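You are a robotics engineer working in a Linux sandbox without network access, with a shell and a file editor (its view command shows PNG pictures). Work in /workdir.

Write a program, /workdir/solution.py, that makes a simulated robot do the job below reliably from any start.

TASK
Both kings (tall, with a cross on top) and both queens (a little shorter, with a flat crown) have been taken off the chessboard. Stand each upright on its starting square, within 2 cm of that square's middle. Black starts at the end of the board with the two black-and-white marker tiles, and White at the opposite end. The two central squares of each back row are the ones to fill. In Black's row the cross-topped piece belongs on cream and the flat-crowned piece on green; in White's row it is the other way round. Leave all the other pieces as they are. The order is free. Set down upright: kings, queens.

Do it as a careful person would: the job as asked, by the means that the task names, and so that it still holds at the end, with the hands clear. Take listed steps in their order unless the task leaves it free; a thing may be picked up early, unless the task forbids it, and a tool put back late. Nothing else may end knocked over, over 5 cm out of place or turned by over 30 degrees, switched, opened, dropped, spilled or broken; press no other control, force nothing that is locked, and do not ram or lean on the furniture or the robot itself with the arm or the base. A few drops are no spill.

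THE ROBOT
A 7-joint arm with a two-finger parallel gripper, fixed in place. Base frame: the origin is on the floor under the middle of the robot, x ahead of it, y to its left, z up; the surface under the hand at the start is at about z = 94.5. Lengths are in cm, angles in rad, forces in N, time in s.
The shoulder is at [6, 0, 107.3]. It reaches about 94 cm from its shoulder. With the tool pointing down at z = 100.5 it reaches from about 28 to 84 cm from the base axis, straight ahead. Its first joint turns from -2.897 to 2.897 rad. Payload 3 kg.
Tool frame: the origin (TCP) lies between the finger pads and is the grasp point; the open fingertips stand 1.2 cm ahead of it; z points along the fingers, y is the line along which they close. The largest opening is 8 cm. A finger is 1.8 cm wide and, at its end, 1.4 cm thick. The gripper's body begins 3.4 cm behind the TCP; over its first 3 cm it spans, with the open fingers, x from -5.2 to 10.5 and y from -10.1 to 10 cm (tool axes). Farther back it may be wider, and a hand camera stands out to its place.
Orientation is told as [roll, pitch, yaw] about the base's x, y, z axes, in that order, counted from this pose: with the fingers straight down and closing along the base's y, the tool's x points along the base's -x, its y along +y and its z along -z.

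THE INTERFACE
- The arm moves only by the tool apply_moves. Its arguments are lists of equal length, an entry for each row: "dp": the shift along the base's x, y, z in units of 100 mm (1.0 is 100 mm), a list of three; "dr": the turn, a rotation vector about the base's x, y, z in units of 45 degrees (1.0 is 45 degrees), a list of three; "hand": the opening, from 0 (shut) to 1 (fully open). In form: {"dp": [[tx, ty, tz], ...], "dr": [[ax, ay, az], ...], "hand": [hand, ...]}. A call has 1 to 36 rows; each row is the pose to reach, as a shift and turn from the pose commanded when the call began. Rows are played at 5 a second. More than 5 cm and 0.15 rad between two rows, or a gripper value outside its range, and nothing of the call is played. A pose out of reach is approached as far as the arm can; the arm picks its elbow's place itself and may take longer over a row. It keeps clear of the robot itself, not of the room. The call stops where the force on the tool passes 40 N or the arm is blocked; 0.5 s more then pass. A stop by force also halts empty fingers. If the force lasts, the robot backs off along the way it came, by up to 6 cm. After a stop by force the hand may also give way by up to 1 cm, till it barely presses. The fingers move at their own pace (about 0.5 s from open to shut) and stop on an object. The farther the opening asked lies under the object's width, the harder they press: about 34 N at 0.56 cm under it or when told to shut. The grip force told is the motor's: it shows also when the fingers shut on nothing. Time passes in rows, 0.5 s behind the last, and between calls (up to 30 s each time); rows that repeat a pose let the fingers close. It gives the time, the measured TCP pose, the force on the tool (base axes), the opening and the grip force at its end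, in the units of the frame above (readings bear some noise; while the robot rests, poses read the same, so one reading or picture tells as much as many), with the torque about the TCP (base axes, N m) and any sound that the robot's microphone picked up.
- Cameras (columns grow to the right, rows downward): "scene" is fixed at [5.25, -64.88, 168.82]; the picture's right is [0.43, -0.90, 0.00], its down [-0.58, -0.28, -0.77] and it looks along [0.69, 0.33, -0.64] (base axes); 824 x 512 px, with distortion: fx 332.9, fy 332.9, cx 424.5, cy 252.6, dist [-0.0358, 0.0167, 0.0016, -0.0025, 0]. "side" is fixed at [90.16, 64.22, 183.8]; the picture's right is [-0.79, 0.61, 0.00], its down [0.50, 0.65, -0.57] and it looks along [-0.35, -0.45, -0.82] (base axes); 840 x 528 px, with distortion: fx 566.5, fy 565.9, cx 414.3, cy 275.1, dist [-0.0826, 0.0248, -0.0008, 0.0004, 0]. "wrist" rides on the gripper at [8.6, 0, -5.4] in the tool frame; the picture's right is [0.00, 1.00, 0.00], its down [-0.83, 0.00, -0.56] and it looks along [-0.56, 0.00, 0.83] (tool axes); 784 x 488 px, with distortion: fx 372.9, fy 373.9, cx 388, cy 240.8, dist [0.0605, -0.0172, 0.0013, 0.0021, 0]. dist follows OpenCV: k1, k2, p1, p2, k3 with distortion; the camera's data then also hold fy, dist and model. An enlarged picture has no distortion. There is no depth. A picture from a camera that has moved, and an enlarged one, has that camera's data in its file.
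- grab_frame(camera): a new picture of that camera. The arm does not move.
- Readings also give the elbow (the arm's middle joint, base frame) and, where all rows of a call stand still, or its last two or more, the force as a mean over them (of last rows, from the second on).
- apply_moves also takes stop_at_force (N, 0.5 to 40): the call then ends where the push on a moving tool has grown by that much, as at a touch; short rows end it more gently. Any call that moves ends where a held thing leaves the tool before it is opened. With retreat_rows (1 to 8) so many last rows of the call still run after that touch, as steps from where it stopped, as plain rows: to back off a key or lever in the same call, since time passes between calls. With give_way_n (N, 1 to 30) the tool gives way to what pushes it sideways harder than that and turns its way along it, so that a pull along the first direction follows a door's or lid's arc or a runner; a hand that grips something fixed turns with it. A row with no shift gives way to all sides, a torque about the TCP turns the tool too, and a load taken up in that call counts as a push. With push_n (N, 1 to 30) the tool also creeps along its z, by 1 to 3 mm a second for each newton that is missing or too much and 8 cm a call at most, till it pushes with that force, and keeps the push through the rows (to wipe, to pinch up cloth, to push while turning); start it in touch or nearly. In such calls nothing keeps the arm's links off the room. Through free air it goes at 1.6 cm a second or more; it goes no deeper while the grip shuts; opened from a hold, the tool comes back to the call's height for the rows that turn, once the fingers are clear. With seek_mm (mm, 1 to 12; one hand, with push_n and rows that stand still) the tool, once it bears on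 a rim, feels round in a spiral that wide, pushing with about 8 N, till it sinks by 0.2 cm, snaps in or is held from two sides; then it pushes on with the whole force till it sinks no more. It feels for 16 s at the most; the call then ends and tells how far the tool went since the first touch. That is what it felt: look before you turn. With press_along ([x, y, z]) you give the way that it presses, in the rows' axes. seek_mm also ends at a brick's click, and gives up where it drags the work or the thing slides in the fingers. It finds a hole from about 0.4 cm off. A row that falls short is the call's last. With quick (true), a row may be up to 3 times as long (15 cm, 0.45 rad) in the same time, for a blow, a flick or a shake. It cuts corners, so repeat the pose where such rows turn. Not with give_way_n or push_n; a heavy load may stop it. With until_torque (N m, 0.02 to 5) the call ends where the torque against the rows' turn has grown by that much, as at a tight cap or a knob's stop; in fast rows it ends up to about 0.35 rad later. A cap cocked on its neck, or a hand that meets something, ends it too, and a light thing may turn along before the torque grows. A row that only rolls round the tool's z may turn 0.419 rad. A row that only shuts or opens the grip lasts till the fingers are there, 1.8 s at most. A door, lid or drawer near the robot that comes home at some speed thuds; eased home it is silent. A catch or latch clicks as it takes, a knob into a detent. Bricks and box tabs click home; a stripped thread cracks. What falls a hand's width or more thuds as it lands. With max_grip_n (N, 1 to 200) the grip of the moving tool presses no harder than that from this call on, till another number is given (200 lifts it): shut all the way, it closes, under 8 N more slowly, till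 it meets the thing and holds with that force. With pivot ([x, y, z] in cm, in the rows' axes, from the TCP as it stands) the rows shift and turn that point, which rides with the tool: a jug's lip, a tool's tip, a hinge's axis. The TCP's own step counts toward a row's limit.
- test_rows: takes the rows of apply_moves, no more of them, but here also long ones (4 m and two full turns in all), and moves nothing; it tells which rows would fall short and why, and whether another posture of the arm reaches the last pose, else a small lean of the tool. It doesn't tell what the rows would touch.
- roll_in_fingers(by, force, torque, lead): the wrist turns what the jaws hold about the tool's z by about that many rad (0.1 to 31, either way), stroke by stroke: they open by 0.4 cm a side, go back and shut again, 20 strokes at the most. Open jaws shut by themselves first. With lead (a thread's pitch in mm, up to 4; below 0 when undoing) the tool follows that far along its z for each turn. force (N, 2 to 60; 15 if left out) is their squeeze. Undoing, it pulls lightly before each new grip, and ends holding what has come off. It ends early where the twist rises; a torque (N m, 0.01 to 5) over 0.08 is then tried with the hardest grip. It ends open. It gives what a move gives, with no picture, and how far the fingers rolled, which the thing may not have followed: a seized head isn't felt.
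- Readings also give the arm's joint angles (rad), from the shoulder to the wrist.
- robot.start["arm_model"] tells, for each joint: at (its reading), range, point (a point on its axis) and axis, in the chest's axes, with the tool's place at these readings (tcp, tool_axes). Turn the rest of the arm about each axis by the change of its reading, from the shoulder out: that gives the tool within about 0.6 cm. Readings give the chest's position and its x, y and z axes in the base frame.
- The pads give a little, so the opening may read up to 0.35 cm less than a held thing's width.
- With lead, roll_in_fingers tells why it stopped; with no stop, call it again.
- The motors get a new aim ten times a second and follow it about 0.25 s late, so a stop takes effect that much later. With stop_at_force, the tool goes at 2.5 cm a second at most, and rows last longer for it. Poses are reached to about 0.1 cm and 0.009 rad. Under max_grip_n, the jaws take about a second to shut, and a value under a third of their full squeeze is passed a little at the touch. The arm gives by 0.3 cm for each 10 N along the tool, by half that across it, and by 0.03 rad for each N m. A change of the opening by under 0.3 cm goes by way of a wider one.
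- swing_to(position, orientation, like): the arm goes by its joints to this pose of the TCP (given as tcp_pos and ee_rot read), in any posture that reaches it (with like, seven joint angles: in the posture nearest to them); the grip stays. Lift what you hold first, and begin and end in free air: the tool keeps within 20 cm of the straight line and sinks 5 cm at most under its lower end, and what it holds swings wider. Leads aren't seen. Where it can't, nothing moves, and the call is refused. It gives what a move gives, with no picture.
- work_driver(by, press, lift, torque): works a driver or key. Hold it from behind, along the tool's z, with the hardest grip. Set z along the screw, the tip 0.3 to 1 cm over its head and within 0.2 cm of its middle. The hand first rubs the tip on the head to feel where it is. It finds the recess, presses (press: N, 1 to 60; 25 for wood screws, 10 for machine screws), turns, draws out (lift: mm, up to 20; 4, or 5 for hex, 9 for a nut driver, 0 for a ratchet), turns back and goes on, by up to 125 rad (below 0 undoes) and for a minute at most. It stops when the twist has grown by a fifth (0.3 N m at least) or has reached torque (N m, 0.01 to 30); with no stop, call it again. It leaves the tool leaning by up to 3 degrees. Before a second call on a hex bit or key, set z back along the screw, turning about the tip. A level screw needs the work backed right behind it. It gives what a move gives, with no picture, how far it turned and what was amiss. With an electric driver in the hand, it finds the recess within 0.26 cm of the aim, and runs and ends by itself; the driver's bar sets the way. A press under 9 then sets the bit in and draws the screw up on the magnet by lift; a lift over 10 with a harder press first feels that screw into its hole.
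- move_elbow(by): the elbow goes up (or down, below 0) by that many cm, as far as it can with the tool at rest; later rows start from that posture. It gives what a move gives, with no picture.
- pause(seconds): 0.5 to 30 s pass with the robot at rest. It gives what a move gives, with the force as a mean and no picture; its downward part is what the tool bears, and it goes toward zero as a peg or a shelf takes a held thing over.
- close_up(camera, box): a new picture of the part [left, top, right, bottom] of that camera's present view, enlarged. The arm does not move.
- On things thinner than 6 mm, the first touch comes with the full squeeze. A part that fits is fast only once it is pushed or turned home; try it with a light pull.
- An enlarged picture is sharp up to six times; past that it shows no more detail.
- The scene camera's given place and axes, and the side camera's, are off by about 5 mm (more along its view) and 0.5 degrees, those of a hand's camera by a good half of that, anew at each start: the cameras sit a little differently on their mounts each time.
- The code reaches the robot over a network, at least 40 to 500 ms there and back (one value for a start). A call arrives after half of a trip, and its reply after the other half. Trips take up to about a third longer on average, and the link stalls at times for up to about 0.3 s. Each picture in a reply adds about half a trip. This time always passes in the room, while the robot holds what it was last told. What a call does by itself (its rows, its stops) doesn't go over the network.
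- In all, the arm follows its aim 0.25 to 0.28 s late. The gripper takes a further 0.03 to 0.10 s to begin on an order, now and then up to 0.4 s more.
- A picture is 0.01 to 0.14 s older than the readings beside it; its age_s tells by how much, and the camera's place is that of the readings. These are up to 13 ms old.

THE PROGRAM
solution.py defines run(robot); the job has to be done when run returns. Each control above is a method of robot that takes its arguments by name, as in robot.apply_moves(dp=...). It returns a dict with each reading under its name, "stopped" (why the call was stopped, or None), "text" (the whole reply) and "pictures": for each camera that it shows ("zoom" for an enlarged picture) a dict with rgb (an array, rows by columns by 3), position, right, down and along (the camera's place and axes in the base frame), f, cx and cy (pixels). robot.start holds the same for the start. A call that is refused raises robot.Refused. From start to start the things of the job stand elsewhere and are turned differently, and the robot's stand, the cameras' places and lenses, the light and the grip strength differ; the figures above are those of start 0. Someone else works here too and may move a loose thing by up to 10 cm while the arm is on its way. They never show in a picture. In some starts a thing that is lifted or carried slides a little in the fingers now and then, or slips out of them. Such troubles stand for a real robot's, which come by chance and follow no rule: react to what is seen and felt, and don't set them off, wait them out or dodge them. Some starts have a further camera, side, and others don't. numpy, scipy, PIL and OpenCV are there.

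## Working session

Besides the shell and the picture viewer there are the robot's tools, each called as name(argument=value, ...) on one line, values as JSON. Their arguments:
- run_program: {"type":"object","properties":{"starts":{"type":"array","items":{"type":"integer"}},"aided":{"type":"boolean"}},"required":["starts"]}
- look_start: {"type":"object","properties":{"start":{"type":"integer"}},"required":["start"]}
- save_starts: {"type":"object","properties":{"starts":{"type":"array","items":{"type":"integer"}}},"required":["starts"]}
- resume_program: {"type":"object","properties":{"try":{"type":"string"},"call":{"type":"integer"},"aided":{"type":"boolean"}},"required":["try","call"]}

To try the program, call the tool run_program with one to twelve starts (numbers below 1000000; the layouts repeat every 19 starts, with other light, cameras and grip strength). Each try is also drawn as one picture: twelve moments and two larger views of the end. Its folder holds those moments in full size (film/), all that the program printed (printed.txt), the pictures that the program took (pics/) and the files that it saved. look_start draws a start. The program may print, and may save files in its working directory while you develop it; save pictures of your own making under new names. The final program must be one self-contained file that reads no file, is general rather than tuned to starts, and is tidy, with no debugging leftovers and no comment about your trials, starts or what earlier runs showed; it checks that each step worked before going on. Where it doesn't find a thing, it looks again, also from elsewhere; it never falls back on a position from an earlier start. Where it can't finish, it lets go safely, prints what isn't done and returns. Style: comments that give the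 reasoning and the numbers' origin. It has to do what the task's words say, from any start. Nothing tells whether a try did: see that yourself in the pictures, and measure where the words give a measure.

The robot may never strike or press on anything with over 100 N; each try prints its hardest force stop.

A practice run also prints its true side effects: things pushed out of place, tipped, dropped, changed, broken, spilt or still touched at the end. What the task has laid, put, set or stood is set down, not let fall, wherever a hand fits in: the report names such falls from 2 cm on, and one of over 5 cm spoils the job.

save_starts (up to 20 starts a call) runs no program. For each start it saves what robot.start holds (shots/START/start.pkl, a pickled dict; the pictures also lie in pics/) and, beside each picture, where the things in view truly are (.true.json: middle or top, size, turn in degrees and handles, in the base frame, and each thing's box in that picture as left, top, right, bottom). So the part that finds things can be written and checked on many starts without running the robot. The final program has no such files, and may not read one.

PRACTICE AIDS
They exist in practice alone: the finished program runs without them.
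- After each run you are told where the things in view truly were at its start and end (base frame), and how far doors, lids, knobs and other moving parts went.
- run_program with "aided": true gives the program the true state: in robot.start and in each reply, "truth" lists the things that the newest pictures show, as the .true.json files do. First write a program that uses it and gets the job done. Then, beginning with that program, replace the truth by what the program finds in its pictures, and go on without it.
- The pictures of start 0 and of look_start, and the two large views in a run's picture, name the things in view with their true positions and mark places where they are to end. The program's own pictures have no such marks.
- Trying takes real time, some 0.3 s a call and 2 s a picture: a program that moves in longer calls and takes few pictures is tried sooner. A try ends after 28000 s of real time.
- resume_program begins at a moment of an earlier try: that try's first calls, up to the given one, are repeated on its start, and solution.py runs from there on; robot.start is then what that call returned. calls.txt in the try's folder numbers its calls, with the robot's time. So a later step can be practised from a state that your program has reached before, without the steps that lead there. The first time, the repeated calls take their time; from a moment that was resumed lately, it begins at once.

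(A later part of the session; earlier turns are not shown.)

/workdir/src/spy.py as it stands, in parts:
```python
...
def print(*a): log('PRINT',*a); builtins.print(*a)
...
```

run_program(starts=[700027,700028,700029,700030,700031,700032,700033,700034,700035,700036])

```text
start 700027: the program ran to its end; ended at 287 s after 128 calls; force stops 0; side effects: none; picture: runs/056_start700027/film.png
truly, at the start (base frame, cm): chess king middle [75.0, -7.1, 99.3], turned 36.0 degrees; square e8 top [53.6, 42.8, 98.1], turned 1.0 degrees; chess queen middle [79.0, -0.3, 98.8], turned 91.0 degrees; square d8 top [49.7, 42.7, 98.1], turned 1.0 degrees; chess king middle [62.0, -7.0, 99.3], turned -176.0 degrees; square e1 top [54.1, 15.3, 98.1], turned 1.0 degrees; chess queen middle [48.2, -5.8, 98.8], turned -150.0 degrees; square d1 top [50.2, 15.2, 98.1], turned 1.0 degrees; chess knight middle [42.1, 15.2, 101.9], turned 150.0 degrees; chess bishop middle [46.4, 15.2, 102.0], turned -179.0 degrees; chess rook middle [38.4, 15.0, 101.7], turned -118.0 degrees
truly, at the end (base frame, cm): chess king middle [53.7, 42.3, 102.9], turned 41.0 degrees; square e8 top [53.6, 42.8, 98.1], turned 1.0 degrees; chess queen middle [49.8, 42.3, 102.4], turned -119.0 degrees; square d8 top [49.7, 42.7, 98.1], turned 1.0 degrees; chess king middle [53.9, 15.4, 102.9], turned 154.0 degrees; square e1 top [54.1, 15.3, 98.1], turned 1.0 degrees; chess queen middle [50.0, 15.5, 102.4], turned 178.0 degrees; square d1 top [50.2, 15.2, 98.1], turned 1.0 degrees; chess pawn middle [46.0, 31.0, 101.1], turned -27.0 degrees; chess knight middle [42.1, 42.4, 101.9], turned -50.0 degrees; chess pawn middle [49.9, 34.9, 101.1], turned -158.0 degrees; chess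 pawn middle [42.2, 38.6, 101.1], turned -156.0 degrees; chess bishop middle [45.8, 42.7, 102.0], turned -37.0 degrees; chess pawn middle [38.0, 38.5, 101.1], turned -16.0 degrees; chess rook middle [37.8, 42.5, 101.7], turned 90.0 degrees; chess pawn middle [50.1, 27.1, 101.1], turned -26.0 degrees
truly, parts that move: clock start key slides from 0 (shut) to 2 (open) mm: -0 at the start, -0 to -0 on the way, -0 at the end; clock lever turns from -4 (shut) to 4 (open) degrees: -3.5 at the start, -3.5 to -3.5 on the way, -3.5 at the end

start 700028: the program ran to its end; ended at 346 s after 154 calls; force stops 0; side effects: none; picture: runs/056_start700028/film.png
truly, at the start (base frame, cm): chess king middle [77.4, 9.5, 99.3], turned 175.0 degrees; square e8 top [73.3, 47.8, 98.1], turned 1.0 degrees; chess queen middle [81.0, -14.8, 98.8], turned -10.0 degrees; square d8 top [69.4, 47.7, 98.1], turned 1.0 degrees; chess king middle [83.8, -2.6, 99.3], turned -89.0 degrees; square e1 top [73.8, 20.3, 98.1], turned 1.0 degrees; chess queen middle [53.7, 0.7, 98.8], turned -92.0 degrees; square d1 top [69.9, 20.2, 98.1], turned 1.0 degrees; chess pawn middle [58.0, 24.1, 101.1], turned -74.0 degrees; chess rook middle [58.1, 20.0, 101.7], turned -118.0 degrees; chess pawn middle [57.7, 43.5, 101.1], turned -16.0 degrees; chess pawn middle [62.1, 24.0, 101.1], turned -176.0 degrees; chess knight middle [61.8, 20.2, 101.9], turned 150.0 degrees; chess rook middle [57.5, 47.5, 101.7], turned 90.0 degrees; chess pawn middle [61.9, 43.6, 101.1], turned -156.0 degrees; chess pawn middle [65.7, 36.0, 101.1], turned -27.0 degrees
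truly, at the end (base frame, cm): chess king middle [73.4, 47.6, 102.9], turned -158.0 degrees; square e8 top [73.3, 47.8, 98.1], turned 1.0 degrees; chess queen middle [69.7, 47.5, 102.4], turned 124.0 degrees; square d8 top [69.4, 47.7, 98.1], turned 1.0 degrees; chess king middle [73.8, 20.6, 102.9], turned -130.0 degrees; square e1 top [73.8, 20.3, 98.1], turned 1.0 degrees; chess queen middle [69.7, 20.5, 102.4], turned -136.0 degrees; square d1 top [69.9, 20.2, 98.1], turned 1.0 degrees; chess knight middle [61.8, 20.2, 101.9], turned 150.0 degrees; chess bishop middle [66.1, 20.2, 102.0], turned -179.0 degrees; chess rook middle [58.1, 20.0, 101.7], turned -118.0 degrees; chess pawn middle [62.1, 24.0, 101.1], turned -176.0 degrees; chess pawn middle [65.9, 24.1, 101.1], turned -2.0 degrees; chess pawn middle [58.0, 24.1, 101.1], turned -74.0 degrees; chess bishop middle [77.7, 20.4, 102.0], turned 81.0 degrees; chess pawn middle [77.8, 24.3, 101.1], turned -169.0 degrees
truly, parts that move: top drawer slides from 0 (shut) to 300 (open) mm: 0 at the start, 0 to 0 on the way, 0 at the end; clock start key slides from 0 (shut) to 2 (open) mm: -0 at the start, -0 to -0 on the way, -0 at the end; clock reset key slides from 0 (shut) to 2 (open) mm: -0 at the start, -0 to -0 on the way, -0 at the end; clock lever turns from -4 (shut) to 4 (open) degrees: -3.5 at the start, -3.5 to -3.5 on the way, -3.5 at the end

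start 700029: the program ran to its end; ended at 368 s after 146 calls; force stops 0; side effects: none; picture: runs/056_start700029/film.png
truly, at the start (base frame, cm): chess king middle [92.3, -3.0, 99.3], turned 64.0 degrees; square e8 top [56.3, 52.8, 98.1], turned 1.0 degrees; chess queen middle [74.0, 10.0, 98.8], turned 0.0 degrees; square d8 top [52.4, 52.7, 98.1], turned 1.0 degrees; chess king middle [56.6, -13.4, 99.3], turned 61.0 degrees; square e1 top [56.8, 25.3, 98.1], turned 1.0 degrees; chess queen middle [37.8, -6.1, 98.8], turned -177.0 degrees; square d1 top [52.9, 25.2, 98.1], turned 1.0 degrees; chess rook middle [41.1, 25.0, 101.7], turned -118.0 degrees; chess knight middle [44.8, 25.2, 101.9], turned 150.0 degrees; chess bishop middle [49.1, 25.2, 102.0], turned -179.0 degrees; chess pawn middle [41.0, 29.1, 101.1], turned -74.0 degrees; chess pawn middle [45.1, 29.0, 101.1], turned -176.0 degrees; chess pawn middle [48.9, 29.1, 101.1], turned -2.0 degrees; chess bishop middle [60.7, 25.4, 102.0], turned 81.0 degrees; chess pawn middle [60.8, 29.3, 101.1], turned -169.0 degrees
truly, at the end (base frame, cm): chess king middle [56.3, 52.6, 102.9], turned 157.0 degrees; square e8 top [56.3, 52.8, 98.1], turned 1.0 degrees; chess queen middle [52.5, 52.4, 102.4], turned 115.0 degrees; square d8 top [52.4, 52.7, 98.1], turned 1.0 degrees; chess king middle [56.7, 25.6, 102.9], turned 27.0 degrees; square e1 top [56.8, 25.3, 98.1], turned 1.0 degrees; chess queen middle [52.8, 25.4, 102.4], turned 148.0 degrees; square d1 top [52.9, 25.2, 98.1], turned 1.0 degrees; chess pawn middle [48.7, 41.0, 101.1], turned -27.0 degrees; chess pawn middle [52.6, 44.9, 101.1], turned -158.0 degrees; chess knight middle [44.8, 52.4, 101.9], turned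 -50.0 degrees; chess pawn middle [44.9, 48.6, 101.1], turned -156.0 degrees; chess bishop middle [48.5, 52.7, 102.0], turned -37.0 degrees; chess pawn middle [52.8, 37.1, 101.1], turned -26.0 degrees; chess pawn middle [40.7, 48.5, 101.1], turned -16.0 degrees; chess pawn middle [56.3, 48.7, 101.1], turned -87.0 degrees
truly, parts that move: top drawer slides from 0 (shut) to 300 (open) mm: 0 at the start, 0 to 0 on the way, 0 at the end; clock start key slides from 0 (shut) to 2 (open) mm: -0 at the start, -0 to -0 on the way, -0 at the end; clock lever turns from -4 (shut) to 4 (open) degrees: -3.5 at the start, -3.5 to -3.5 on the way, -3.5 at the end; clock reset key slides from 0 (shut) to 2 (open) mm: -0 at the start, -0 to -0 on the way, -0 at the end

start 700030: the program ran to its end; ended at 330 s after 155 calls; force stops 0; side effects: none; picture: runs/056_start700030/film.png
truly, at the start (base frame, cm): chess king middle [98.1, -5.5, 99.3], turned 155.0 degrees; square e8 top [75.5, 52.8, 98.1], turned 1.0 degrees; chess queen middle [54.4, -0.1, 98.8], turned 91.0 degrees; square d8 top [71.6, 52.7, 98.1], turned 1.0 degrees; chess king middle [74.6, 2.2, 99.3], turned 126.0 degrees; square e1 top [76.0, 25.3, 98.1], turned 1.0 degrees; chess queen middle [51.1, 6.4, 98.8], turned 0.0 degrees; square d1 top [72.1, 25.2, 98.1], turned 1.0 degrees; chess rook middle [60.3, 25.0, 101.7], turned -118.0 degrees; chess knight middle [64.0, 25.2, 101.9], turned 150.0 degrees; chess pawn middle [60.2, 29.1, 101.1], turned -74.0 degrees; chess bishop middle [68.3, 25.2, 102.0], turned -179.0 degrees; chess pawn middle [64.3, 29.0, 101.1], turned -176.0 degrees; chess pawn middle [68.1, 29.1, 101.1], turned -2.0 degrees; chess bishop middle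 [79.9, 25.4, 102.0], turned 81.0 degrees; chess pawn middle [72.0, 37.1, 101.1], turned -26.0 degrees
truly, at the end (base frame, cm): chess king middle [75.6, 52.4, 102.9], turned -119.0 degrees; square e8 top [75.5, 52.8, 98.1], turned 1.0 degrees; chess queen middle [71.7, 52.5, 102.4], turned 170.0 degrees; square d8 top [71.6, 52.7, 98.1], turned 1.0 degrees; chess king middle [76.0, 25.6, 102.9], turned 84.0 degrees; square e1 top [76.0, 25.3, 98.1], turned 1.0 degrees; chess queen middle [72.1, 25.5, 102.4], turned -77.0 degrees; square d1 top [72.1, 25.2, 98.1], turned 1.0 degrees; chess knight middle [64.0, 52.4, 101.9], turned -50.0 degrees; chess pawn middle [67.9, 41.0, 101.1], turned -27.0 degrees; chess pawn middle [64.1, 48.6, 101.1], turned -156.0 degrees; chess pawn middle [59.9, 48.5, 101.1], turned -16.0 degrees; chess rook middle [59.7, 52.5, 101.7], turned 90.0 degrees; chess bishop middle [67.7, 52.7, 102.0], turned -37.0 degrees; chess pawn middle [71.8, 44.9, 101.1], turned -158.0 degrees; chess pawn middle [72.0, 37.1, 101.1], turned -26.0 degrees
truly, parts that move: top drawer slides from 0 (shut) to 300 (open) mm: 0 at the start, 0 to 0 on the way, 0 at the end; clock start key slides from 0 (shut) to 2 (open) mm: -0 at the start, -0 to -0 on the way, -0 at the end; clock lever turns from -4 (shut) to 4 (open) degrees: -3.5 at the start, -3.5 to -3.5 on the way, -3.5 at the end; clock reset key slides from 0 (shut) to 2 (open) mm: -0 at the start, -0 to -0 on the way, -0 at the end

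start 700031: the program ran to its end; ended at 380 s after 166 calls; force stops 0; side effects: none; picture: runs/056_start700031/film.png
truly, at the start (base frame, cm): chess king middle [82.4, -1.1, 99.3], turned 97.0 degrees; square e8 top [55.0, 42.8, 98.1], turned 1.0 degrees; chess queen middle [91.3, 2.1, 98.8], turned -173.0 degrees; square d8 top [51.1, 42.7, 98.1], turned 1.0 degrees; chess king middle [65.9, -19.9, 99.3], turned 12.0 degrees; square e1 top [55.5, 15.3, 98.1], turned 1.0 degrees; chess queen middle [39.8, -12.8, 98.8], turned 90.0 degrees; square d1 top [51.6, 15.2, 98.1], turned 1.0 degrees; chess knight middle [43.5, 15.2, 101.9], turned 150.0 degrees; chess bishop middle [47.8, 15.2, 102.0], turned -179.0 degrees; chess rook middle [39.8, 15.0, 101.7], turned -118.0 degrees; chess bishop middle [59.4, 15.4, 102.0], turned 81.0 degrees; chess pawn middle [47.6, 19.1, 101.1], turned -2.0 degrees; chess pawn middle [43.8, 19.0, 101.1], turned -176.0 degrees; chess pawn middle [39.7, 19.1, 101.1], turned -74.0 degrees; chess pawn middle [59.5, 19.3, 101.1], turned -169.0 degrees
truly, at the end (base frame, cm): chess king middle [55.0, 42.5, 102.9], turned 111.0 degrees; square e8 top [55.0, 42.8, 98.1], turned 1.0 degrees; chess queen middle [51.2, 42.5, 102.4], turned -34.0 degrees; square d8 top [51.1, 42.7, 98.1], turned 1.0 degrees; chess king middle [55.4, 15.6, 102.9], turned -12.0 degrees; square e1 top [55.5, 15.3, 98.1], turned 1.0 degrees; chess queen middle [51.5, 15.4, 102.4], turned 70.0 degrees; square d1 top [51.6, 15.2, 98.1], turned 1.0 degrees; chess knight middle [43.5, 42.4, 101.9], turned -50.0 degrees; chess pawn middle [47.4, 31.0, 101.1], turned -27.0 degrees; chess pawn middle [43.6, 38.6, 101.1], turned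 -156.0 degrees; chess pawn middle [51.3, 34.9, 101.1], turned -158.0 degrees; chess bishop middle [47.2, 42.7, 102.0], turned -37.0 degrees; chess pawn middle [39.4, 38.5, 101.1], turned -16.0 degrees; chess rook middle [39.2, 42.5, 101.7], turned 90.0 degrees; chess pawn middle [51.5, 27.1, 101.1], turned -26.0 degrees
truly, parts that move: top drawer slides from 0 (shut) to 300 (open) mm: 0 at the start, 0 to 0 on the way, 0 at the end; clock lever turns from -4 (shut) to 4 (open) degrees: -3.5 at the start, -3.5 to -3.5 on the way, -3.5 at the end; clock start key slides from 0 (shut) to 2 (open) mm: -0 at the start, -0 to -0 on the way, -0 at the end; clock reset key slides from 0 (shut) to 2 (open) mm: -0 at the start, -0 to -0 on the way, -0 at the end; middle drawer slides from 0 (shut) to 300 (open) mm: 0 at the start, 0 to 0 on the way, 0 at the end

start 700032: the program ran to its end; ended at 362 s after 151 calls; force stops 0; side effects: none; picture: runs/056_start700032/film.png
truly, at the start (base frame, cm): chess king middle [71.4, 28.6, 99.3], turned -76.0 degrees; square e8 top [57.2, -47.0, 98.1], turned 136.0 degrees; chess queen middle [72.9, 1.3, 98.8], turned -42.0 degrees; square d8 top [60.0, -49.7, 98.1], turned 136.0 degrees; chess king middle [76.2, 6.2, 99.3], turned -2.0 degrees; square e1 top [76.3, -27.2, 98.1], turned 136.0 degrees; chess queen middle [91.9, -21.2, 98.8], turned 135.0 degrees; square d1 top [79.1, -30.0, 98.1], turned 136.0 degrees; chess pawn middle [65.1, -21.9, 101.1], turned 0.0 degrees; chess rook middle [67.9, -19.2, 101.7], turned 65.0 degrees; chess pawn middle [51.5, -35.9, 101.1], turned 101.0 degrees; chess rook middle [48.8, -38.9, 101.7], turned -174.0 degrees; chess pawn middle [68.0, -24.6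, 101.1], turned -135.0 degrees; clock lever middle [45.3, 21.3, 100.5], turned to -3.5 degrees (shut -4.0, open 4.0); chess pawn middle [54.2, -38.8, 101.1], turned 154.0 degrees; chess knight middle [51.4, -41.4, 101.9], turned 100.0 degrees
truly, at the end (base frame, cm): chess king middle [57.3, -46.9, 102.9], turned -59.0 degrees; square e8 top [57.2, -47.0, 98.1], turned 136.0 degrees; chess queen middle [60.0, -49.4, 102.4], turned -101.0 degrees; square d8 top [60.0, -49.7, 98.1], turned 136.0 degrees; chess king middle [76.1, -27.4, 102.9], turned 92.0 degrees; square e1 top [76.3, -27.2, 98.1], turned 136.0 degrees; chess queen middle [78.5, -30.4, 102.4], turned -170.0 degrees; square d1 top [79.1, -30.0, 98.1], turned 136.0 degrees; chess knight middle [67.9, -30.1, 101.9], turned -165.0 degrees; chess pawn middle [68.1, -35.6, 101.1], turned -167.0 degrees; chess pawn middle [70.6, -27.2, 101.1], turned -34.0 degrees; chess pawn middle [68.0, -24.6, 101.1], turned -135.0 degrees; chess pawn middle [70.8, -38.4, 101.1], turned 109.0 degrees; chess bishop middle [73.5, -24.6, 102.0], turned -144.0 degrees; chess pawn middle [65.1, -21.9, 101.1], turned 0.0 degrees; chess rook middle [67.9, -19.2, 101.7], turned 65.0 degrees
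truly, parts that move: clock lever turns from -4 (shut) to 4 (open) degrees: -3.5 at the start, -3.5 to -3.5 on the way, -3.5 at the end; submit key slides from 0 (shut) to 1 (open) mm: -0 at the start, -0 to -0 on the way, -0 at the end; new game key slides from 0 (shut) to 1 (open) mm: -0 at the start, -0 to -0 on the way, -0 at the end; console power button slides from 0 (shut) to 2 (open) mm: -0 at the start, -0 to -0 on the way, -0 at the end; clock start key slides from 0 (shut) to 2 (open) mm: -0 at the start, -0 to -0 on the way, -0 at the end; clock reset key slides from 0 (shut) to 2 (open) mm: -0 at the start, -0 to -0 on the way, -0 at the end; emergency stop button slides from 0 (shut) to 6 (open) mm: 0 at the start, 0 to 0 on the way, 0 at the end

start 700033: the program ran to its end; ended at 301 s after 142 calls; force stops 0; side effects: none; picture: runs/056_start700033/film.png
truly, at the start (base frame, cm): chess king middle [67.9, -5.7, 99.3], turned -52.0 degrees; square e8 top [48.7, 42.8, 98.1], turned 1.0 degrees; chess queen middle [80.2, 2.0, 98.8], turned 89.0 degrees; square d8 top [44.8, 42.7, 98.1], turned 1.0 degrees; chess king middle [62.0, 0.0, 99.3], turned 0.0 degrees; square e1 top [49.2, 15.3, 98.1], turned 1.0 degrees; chess queen middle [44.9, -19.0, 98.8], turned -43.0 degrees; square d1 top [45.3, 15.2, 98.1], turned 1.0 degrees; chess bishop middle [53.1, 15.4, 102.0], turned 81.0 degrees; chess rook middle [60.8, 15.5, 101.7], turned -70.0 degrees; chess bishop middle [41.5, 15.2, 102.0], turned -179.0 degrees; chess knight middle [37.2, 15.2, 101.9], turned 150.0 degrees; chess rook middle [33.5, 15.0, 101.7], turned -118.0 degrees; chess pawn middle [53.2, 19.3, 101.1], turned -169.0 degrees; chess pawn middle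 [56.9, 19.3, 101.1], turned 90.0 degrees
truly, at the end (base frame, cm): chess king middle [48.7, 42.6, 102.9], turned 43.0 degrees; square e8 top [48.7, 42.8, 98.1], turned 1.0 degrees; chess queen middle [44.9, 42.6, 102.4], turned -142.0 degrees; square d8 top [44.8, 42.7, 98.1], turned 1.0 degrees; chess king middle [49.2, 15.5, 102.9], turned 5.0 degrees; square e1 top [49.2, 15.3, 98.1], turned 1.0 degrees; chess queen middle [45.2, 15.3, 102.4], turned -70.0 degrees; square d1 top [45.3, 15.2, 98.1], turned 1.0 degrees; chess knight middle [37.2, 15.2, 101.9], turned 150.0 degrees; chess bishop middle [41.5, 15.2, 102.0], turned -179.0 degrees; chess rook middle [33.5, 15.0, 101.7], turned -118.0 degrees; chess pawn middle [41.3, 19.1, 101.1], turned -2.0 degrees; chess pawn middle [37.5, 19.0, 101.1], turned -176.0 degrees; chess pawn middle [33.4, 19.1, 101.1], turned -74.0 degrees; chess bishop middle [53.1, 15.4, 102.0], turned 81.0 degrees; chess pawn middle [53.2, 19.3, 101.1], turned -169.0 degrees
truly, parts that move: clock start key slides from 0 (shut) to 2 (open) mm: -0 at the start, -0 to -0 on the way, -0 at the end; clock lever turns from -4 (shut) to 4 (open) degrees: -3.5 at the start, -3.5 to -3.5 on the way, -3.5 at the end; clock reset key slides from 0 (shut) to 2 (open) mm: -0 at the start, -0 to -0 on the way, -0 at the end; top drawer slides from 0 (shut) to 300 (open) mm: 0 at the start, 0 to 0 on the way, 0 at the end

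start 700034: the program ran to its end; ended at 372 s after 163 calls; force stops 0; side effects: none; picture: runs/056_start700034/film.png
truly, at the start (base frame, cm): chess king middle [89.4, -10.1, 99.3], turned -89.0 degrees; square e8 top [58.6, 42.8, 98.1], turned 1.0 degrees; chess queen middle [83.5, -20.6, 98.8], turned -45.0 degrees; square d8 top [54.7, 42.7, 98.1], turned 1.0 degrees; chess king middle [56.0, -12.6, 99.3], turned 179.0 degrees; square e1 top [59.1, 15.3, 98.1], turned 1.0 degrees; chess queen middle [49.8, 3.9, 98.8], turned -74.0 degrees; square d1 top [55.2, 15.2, 98.1], turned 1.0 degrees; chess rook middle [43.4, 15.0, 101.7], turned -118.0 degrees; chess knight middle [47.1, 15.2, 101.9], turned 150.0 degrees; chess bishop middle [51.4, 15.2, 102.0], turned -179.0 degrees; chess pawn middle [43.3, 19.1, 101.1], turned -74.0 degrees; chess pawn middle [47.4, 19.0, 101.1], turned -176.0 degrees; chess pawn middle [51.2, 19.1, 101.1], turned -2.0 degrees; chess bishop middle [63.0, 15.4, 102.0], turned 81.0 degrees; chess pawn middle [63.1, 19.3, 101.1], turned -169.0 degrees
truly, at the end (base frame, cm): chess king middle [58.6, 42.4, 102.9], turned -104.0 degrees; square e8 top [58.6, 42.8, 98.1], turned 1.0 degrees; chess queen middle [55.0, 42.4, 102.4], turned 100.0 degrees; square d8 top [54.7, 42.7, 98.1], turned 1.0 degrees; chess king middle [59.0, 15.5, 102.9], turned 149.0 degrees; square e1 top [59.1, 15.3, 98.1], turned 1.0 degrees; chess queen middle [55.2, 15.4, 102.4], turned -152.0 degrees; square d1 top [55.2, 15.2, 98.1], turned 1.0 degrees; chess knight middle [47.1, 42.4, 101.9], turned -50.0 degrees; chess pawn middle [47.2, 38.6, 101.1], turned -156.0 degrees; chess pawn middle [51.0, 31.0, 101.1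], turned -27.0 degrees; chess bishop middle [50.8, 42.7, 102.0], turned -37.0 degrees; chess pawn middle [54.9, 34.9, 101.1], turned -158.0 degrees; chess pawn middle [43.0, 38.5, 101.1], turned -16.0 degrees; chess rook middle [42.8, 42.5, 101.7], turned 90.0 degrees; chess pawn middle [55.1, 27.1, 101.1], turned -26.0 degrees
truly, parts that move: clock lever turns from -4 (shut) to 4 (open) degrees: -3.5 at the start, -3.5 to -3.5 on the way, -3.5 at the end; clock start key slides from 0 (shut) to 2 (open) mm: -0 at the start, -0 to -0 on the way, -0 at the end; clock reset key slides from 0 (shut) to 2 (open) mm: -0 at the start, -0 to -0 on the way, -0 at the end

start 700035: the program ran to its end; ended at 317 s after 149 calls; force stops 0; side effects: none; picture: runs/056_start700035/film.png
truly, at the start (base frame, cm): chess king middle [89.8, 10.9, 99.3], turned 0.0 degrees; square e8 top [64.8, 56.6, 98.1], turned 1.0 degrees; chess queen middle [95.6, 4.8, 98.8], turned -145.0 degrees; square d8 top [60.9, 56.5, 98.1], turned 1.0 degrees; chess king middle [69.8, -4.7, 99.3], turned 81.0 degrees; square e1 top [65.3, 29.1, 98.1], turned 1.0 degrees; chess queen middle [40.6, 9.8, 98.8], turned 160.0 degrees; square d1 top [61.3, 29.0, 98.1], turned 1.0 degrees; chess rook middle [49.6, 28.8, 101.7], turned -118.0 degrees; chess knight middle [53.2, 29.0, 101.9], turned 150.0 degrees; chess pawn middle [49.5, 32.9, 101.1], turned -74.0 degrees; chess bishop middle [57.5, 29.0, 102.0], turned -179.0 degrees; chess pawn middle [53.6, 32.8, 101.1], turned -176.0 degrees; chess pawn middle [57.4, 32.9, 101.1], turned -2.0 degrees; chess bishop middle [69.2, 29.2, 102.0], turned 81.0 degrees; chess pawn middle [69.3, 33.1, 101.1], turned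 -169.0 degrees
truly, at the end (base frame, cm): chess king middle [64.7, 56.3, 102.9], turned 36.0 degrees; square e8 top [64.8, 56.6, 98.1], turned 1.0 degrees; chess queen middle [61.0, 56.5, 102.4], turned -27.0 degrees; square d8 top [60.9, 56.5, 98.1], turned 1.0 degrees; chess king middle [65.2, 29.3, 102.9], turned 37.0 degrees; square e1 top [65.3, 29.1, 98.1], turned 1.0 degrees; chess queen middle [61.3, 29.2, 102.4], turned 97.0 degrees; square d1 top [61.3, 29.0, 98.1], turned 1.0 degrees; chess knight middle [53.3, 56.2, 101.9], turned -50.0 degrees; chess pawn middle [53.3, 52.4, 101.1], turned -156.0 degrees; chess pawn middle [57.2, 44.8, 101.1], turned -27.0 degrees; chess pawn middle [49.2, 52.3, 101.1], turned -16.0 degrees; chess rook middle [49.0, 56.3, 101.7], turned 90.0 degrees; chess bishop middle [57.0, 56.5, 102.0], turned -37.0 degrees; chess pawn middle [61.0, 48.7, 101.1], turned -158.0 degrees; chess pawn middle [61.2, 40.9, 101.1], turned -26.0 degrees
truly, parts that move: clock start key slides from 0 (shut) to 2 (open) mm: -0 at the start, -0 to -0 on the way, -0 at the end; clock lever turns from -4 (shut) to 4 (open) degrees: -3.5 at the start, -3.5 to -3.5 on the way, -3.5 at the end; clock reset key slides from 0 (shut) to 2 (open) mm: -0 at the start, -0 to -0 on the way, -0 at the end

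start 700036: the program ran to its end; ended at 351 s after 143 calls; force stops 0; side effects: none; picture: runs/056_start700036/film.png
truly, at the start (base frame, cm): chess king middle [65.0, 1.5, 99.3], turned 122.0 degrees; square e8 top [63.9, 52.1, 98.1], turned 1.0 degrees; chess queen middle [85.9, -6.6, 98.8], turned -3.0 degrees; square d8 top [60.0, 52.0, 98.1], turned 1.0 degrees; chess king middle [43.5, 1.6, 99.3], turned 5.0 degrees; square e1 top [64.4, 24.6, 98.1], turned 1.0 degrees; chess queen middle [53.9, -0.5, 98.8], turned 154.0 degrees; square d1 top [60.5, 24.5, 98.1], turned 1.0 degrees; chess knight middle [52.4, 24.5, 101.9], turned 150.0 degrees; chess rook middle [48.7, 24.3, 101.7], turned -118.0 degrees; chess bishop middle [56.7, 24.5, 102.0], turned -179.0 degrees; chess pawn middle [48.6, 28.4, 101.1], turned -74.0 degrees; chess pawn middle [52.7, 28.3, 101.1], turned -176.0 degrees; chess pawn middle [56.5, 28.4, 101.1], turned -2.0 degrees; chess bishop middle [68.3, 24.7, 102.0], turned 81.0 degrees; chess pawn middle [60.4, 36.4, 101.1], turned -26.0 degrees
truly, at the end (base frame, cm): chess king middle [64.0, 51.9, 102.9], turned -152.0 degrees; square e8 top [63.9, 52.1, 98.1], turned 1.0 degrees; chess queen middle [60.0, 51.7, 102.4], turned 132.0 degrees; square d8 top [60.0, 52.0, 98.1], turned 1.0 degrees; chess king middle [64.3, 24.9, 102.9], turned -34.0 degrees; square e1 top [64.4, 24.6, 98.1], turned 1.0 degrees; chess queen middle [60.4, 24.9, 102.4], turned 120.0 degrees; square d1 top [60.5, 24.5, 98.1], turned 1.0 degrees; chess knight middle [52.4, 24.5, 101.9], turned 150.0 degrees; chess bishop middle [56.7, 24.5, 102.0], turned -179.0 degrees; chess rook middle [48.7, 24.3, 101.7], turned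 -118.0 degrees; chess pawn middle [56.5, 28.4, 101.1], turned -2.0 degrees; chess pawn middle [52.7, 28.3, 101.1], turned -176.0 degrees; chess pawn middle [48.6, 28.4, 101.1], turned -74.0 degrees; chess bishop middle [68.3, 24.7, 102.0], turned 81.0 degrees; chess pawn middle [68.4, 28.6, 101.1], turned -169.0 degrees
truly, parts that move: clock start key slides from 0 (shut) to 2 (open) mm: -0 at the start, -0 to -0 on the way, -0 at the end; clock reset key slides from 0 (shut) to 2 (open) mm: -0 at the start, -0 to -0 on the way, -0 at the end; top drawer slides from 0 (shut) to 300 (open) mm: 0 at the start, 0 to 0 on the way, 0 at the end; clock lever turns from -4 (shut) to 4 (open) degrees: -3.5 at the start, -3.5 to -3.5 on the way, -3.5 at the end
```

```bash
cd /workdir && for d in runs/055_start7000* runs/056_start7000*; do echo "== $d ($(wc -l < $d/printed.txt) lines)"; head -c 900 $d/printed.txt; done; cmp solution.py bak/final_055.py && echo same
```

```text
== runs/055_start700017 (0 lines)
== runs/055_start700018 (0 lines)
== runs/055_start700019 (0 lines)
== runs/055_start700020 (0 lines)
== runs/055_start700021 (0 lines)
== runs/055_start700022 (0 lines)
== runs/055_start700023 (0 lines)
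== runs/055_start700024 (0 lines)
== runs/055_start700025 (0 lines)
== runs/055_start700026 (0 lines)
== runs/056_start700027 (0 lines)
== runs/056_start700028 (0 lines)
== runs/056_start700029 (0 lines)
== runs/056_start700030 (0 lines)
== runs/056_start700031 (0 lines)
== runs/056_start700032 (0 lines)
== runs/056_start700033 (0 lines)
== runs/056_start700034 (0 lines)
== runs/056_start700035 (0 lines)
== runs/056_start700036 (0 lines)
same
```

View /workdir/runs/056_start700032/film.png

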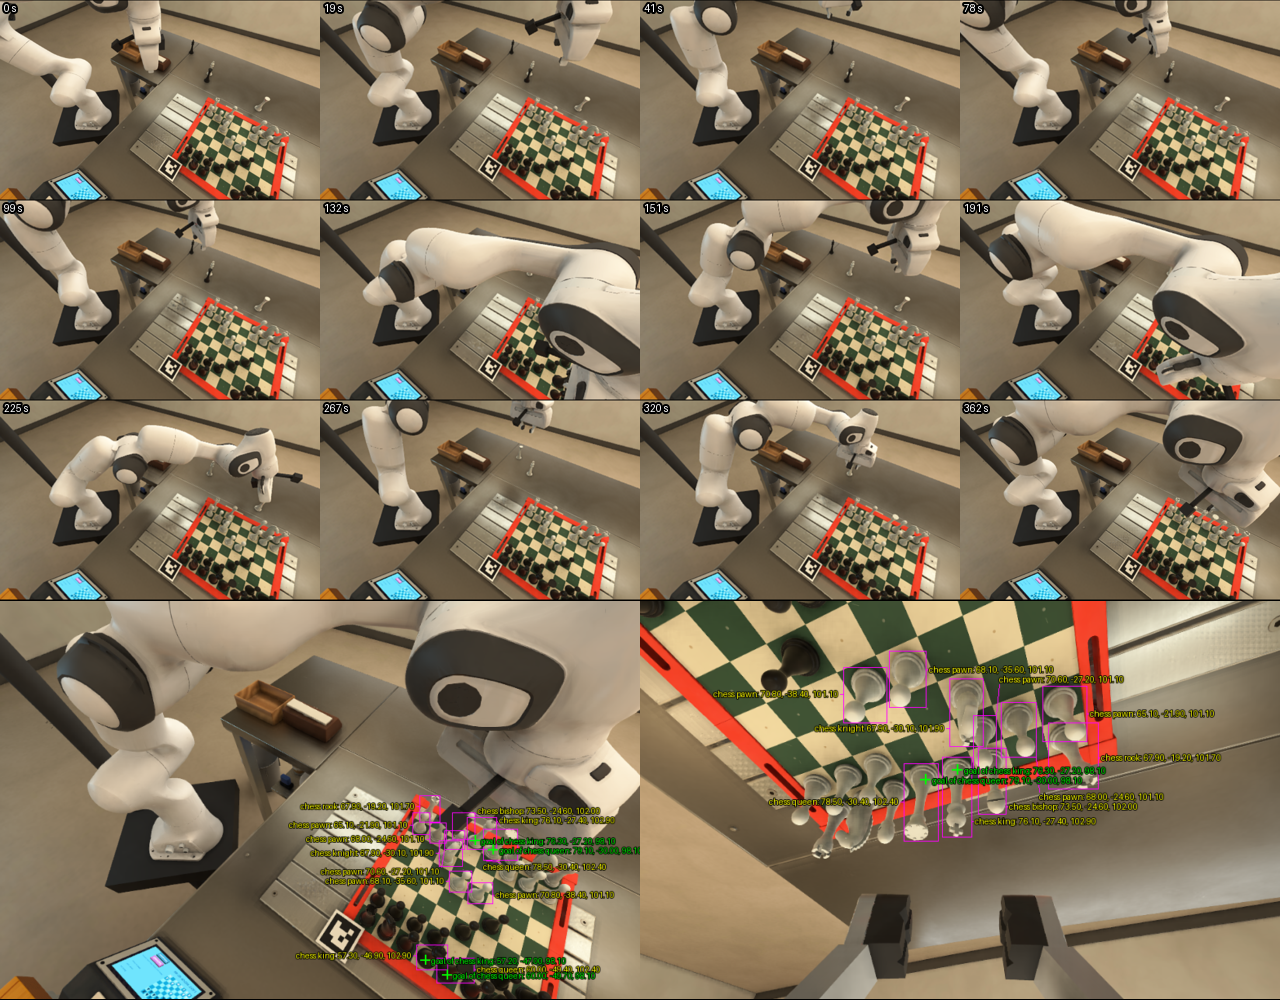

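```bash
cd /workdir && grep -n "print(" solution.py; grep -n "Setback(" solution.py | head -40; ls runs/056_start700032; head -20 runs/056_start700032/calls.txt | cut -c1-220; echo; grep -il -E "slip|left the|thud|leaves" runs/05[56]_start7000*/*.txt
```

```text
1527:                print(f"Setback: {setback}.")
1532:                print(f"Not done: the {name} wasn't found.")
1534:                print(f"Not done: the {name} wasn't set down on its square.")
1029:class Setback(Exception):
1094:            raise Setback(f"a move ended early ({stopped})")
1134:            raise Setback(f"a carry ended early ({stopped})")
1171:            raise Setback(f"a swing ended early ({stopped})")
1267:            raise Setback("the board isn't in sight")
1274:            raise Setback("the board's squares or marker tiles couldn't be made out")
1351:            raise Setback(f"the {piece.name} isn't where it was seen")
1355:            raise Setback(f"the hand didn't get to the {piece.name} ({touched})")
1359:            raise Setback(f"the fingers missed the {piece.name}")
1369:            raise Setback(f"the {self.held.name} slipped out")
1380:            raise Setback(f"the {self.held.name} met something ({stopped})")
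1395:                raise Setback("the board isn't where it was seen")
1419:            raise Setback(f"the {self.held.name} didn't come to rest ({stopped})")
calls.txt
film
film.png
pics
printed.txt
solution.py
1 1.1 s apply_moves
2 3.2 s swing_to
3 3.4 s grab_frame
4 5.5 s swing_to
5 5.8 s grab_frame
6 7.9 s swing_to
7 8.2 s grab_frame
8 10.5 s swing_to
9 10.7 s grab_frame
10 13.1 s swing_to
11 13.4 s grab_frame
12 15.5 s swing_to
13 15.7 s grab_frame
14 18.6 s swing_to
15 18.9 s grab_frame
16 21.1 s swing_to
17 21.3 s grab_frame
18 27.4 s swing_to
19 27.7 s grab_frame
20 30.5 s swing_to
```

```bash
cd /workdir && python3 - <<'E'
import math
d={
27:[((53.7,42.3),(53.6,42.8)),((49.8,42.3),(49.7,42.7)),((53.9,15.4),(54.1,15.3)),((50.0,15.5),(50.2,15.2))],
28:[((73.4,47.6),(73.3,47.8)),((69.7,47.5),(69.4,47.7)),((73.8,20.6),(73.8,20.3)),((69.7,20.5),(69.9,20.2))],
29:[((56.3,52.6),(56.3,52.8)),((52.5,52.4),(52.4,52.7)),((56.7,25.6),(56.8,25.3)),((52.8,25.4),(52.9,25.2))],
30:[((75.6,52.4),(75.5,52.8)),((71.7,52.5),(71.6,52.7)),((76.0,25.6),(76.0,25.3)),((72.1,25.5),(72.1,25.2))],
31:[((55.0,42.5),(55.0,42.8)),((51.2,42.5),(51.1,42.7)),((55.4,15.6),(55.5,15.3)),((51.5,15.4),(51.6,15.2))],
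32:[((57.3,-46.9),(57.2,-47.0)),((60.0,-49.4),(60.0,-49.7)),((76.1,-27.4),(76.3,-27.2)),((78.5,-30.4),(79.1,-30.0))],
33:[((48.7,42.6),(48.7,42.8)),((44.9,42.6),(44.8,42.7)),((49.2,15.5),(49.2,15.3)),((45.2,15.3),(45.3,15.2))],
34:[((58.6,42.4),(58.6,42.8)),((55.0,42.4),(54.7,42.7)),((59.0,15.5),(59.1,15.3)),((55.2,15.4),(55.2,15.2))],
35:[((64.7,56.3),(64.8,56.6)),((61.0,56.5),(60.9,56.5)),((65.2,29.3),(65.3,29.1)),((61.3,29.2),(61.3,29.0))],
36:[((64.0,51.9),(63.9,52.1)),((60.0,51.7),(60.0,52.0)),((64.3,24.9),(64.4,24.6)),((60.4,24.9),(60.5,24.5))]}
for k,v in d.items(): print(700000+k,[round(math.dist(a,b),2) for a,b in v])
E
```

```text
700027 [0.51, 0.41, 0.22, 0.36]
700028 [0.22, 0.36, 0.3, 0.36]
700029 [0.2, 0.32, 0.32, 0.22]
700030 [0.41, 0.22, 0.3, 0.3]
700031 [0.3, 0.22, 0.32, 0.22]
700032 [0.14, 0.3, 0.28, 0.72]
700033 [0.2, 0.14, 0.2, 0.14]
700034 [0.4, 0.42, 0.22, 0.2]
700035 [0.32, 0.1, 0.22, 0.2]
700036 [0.22, 0.3, 0.32, 0.41]
```

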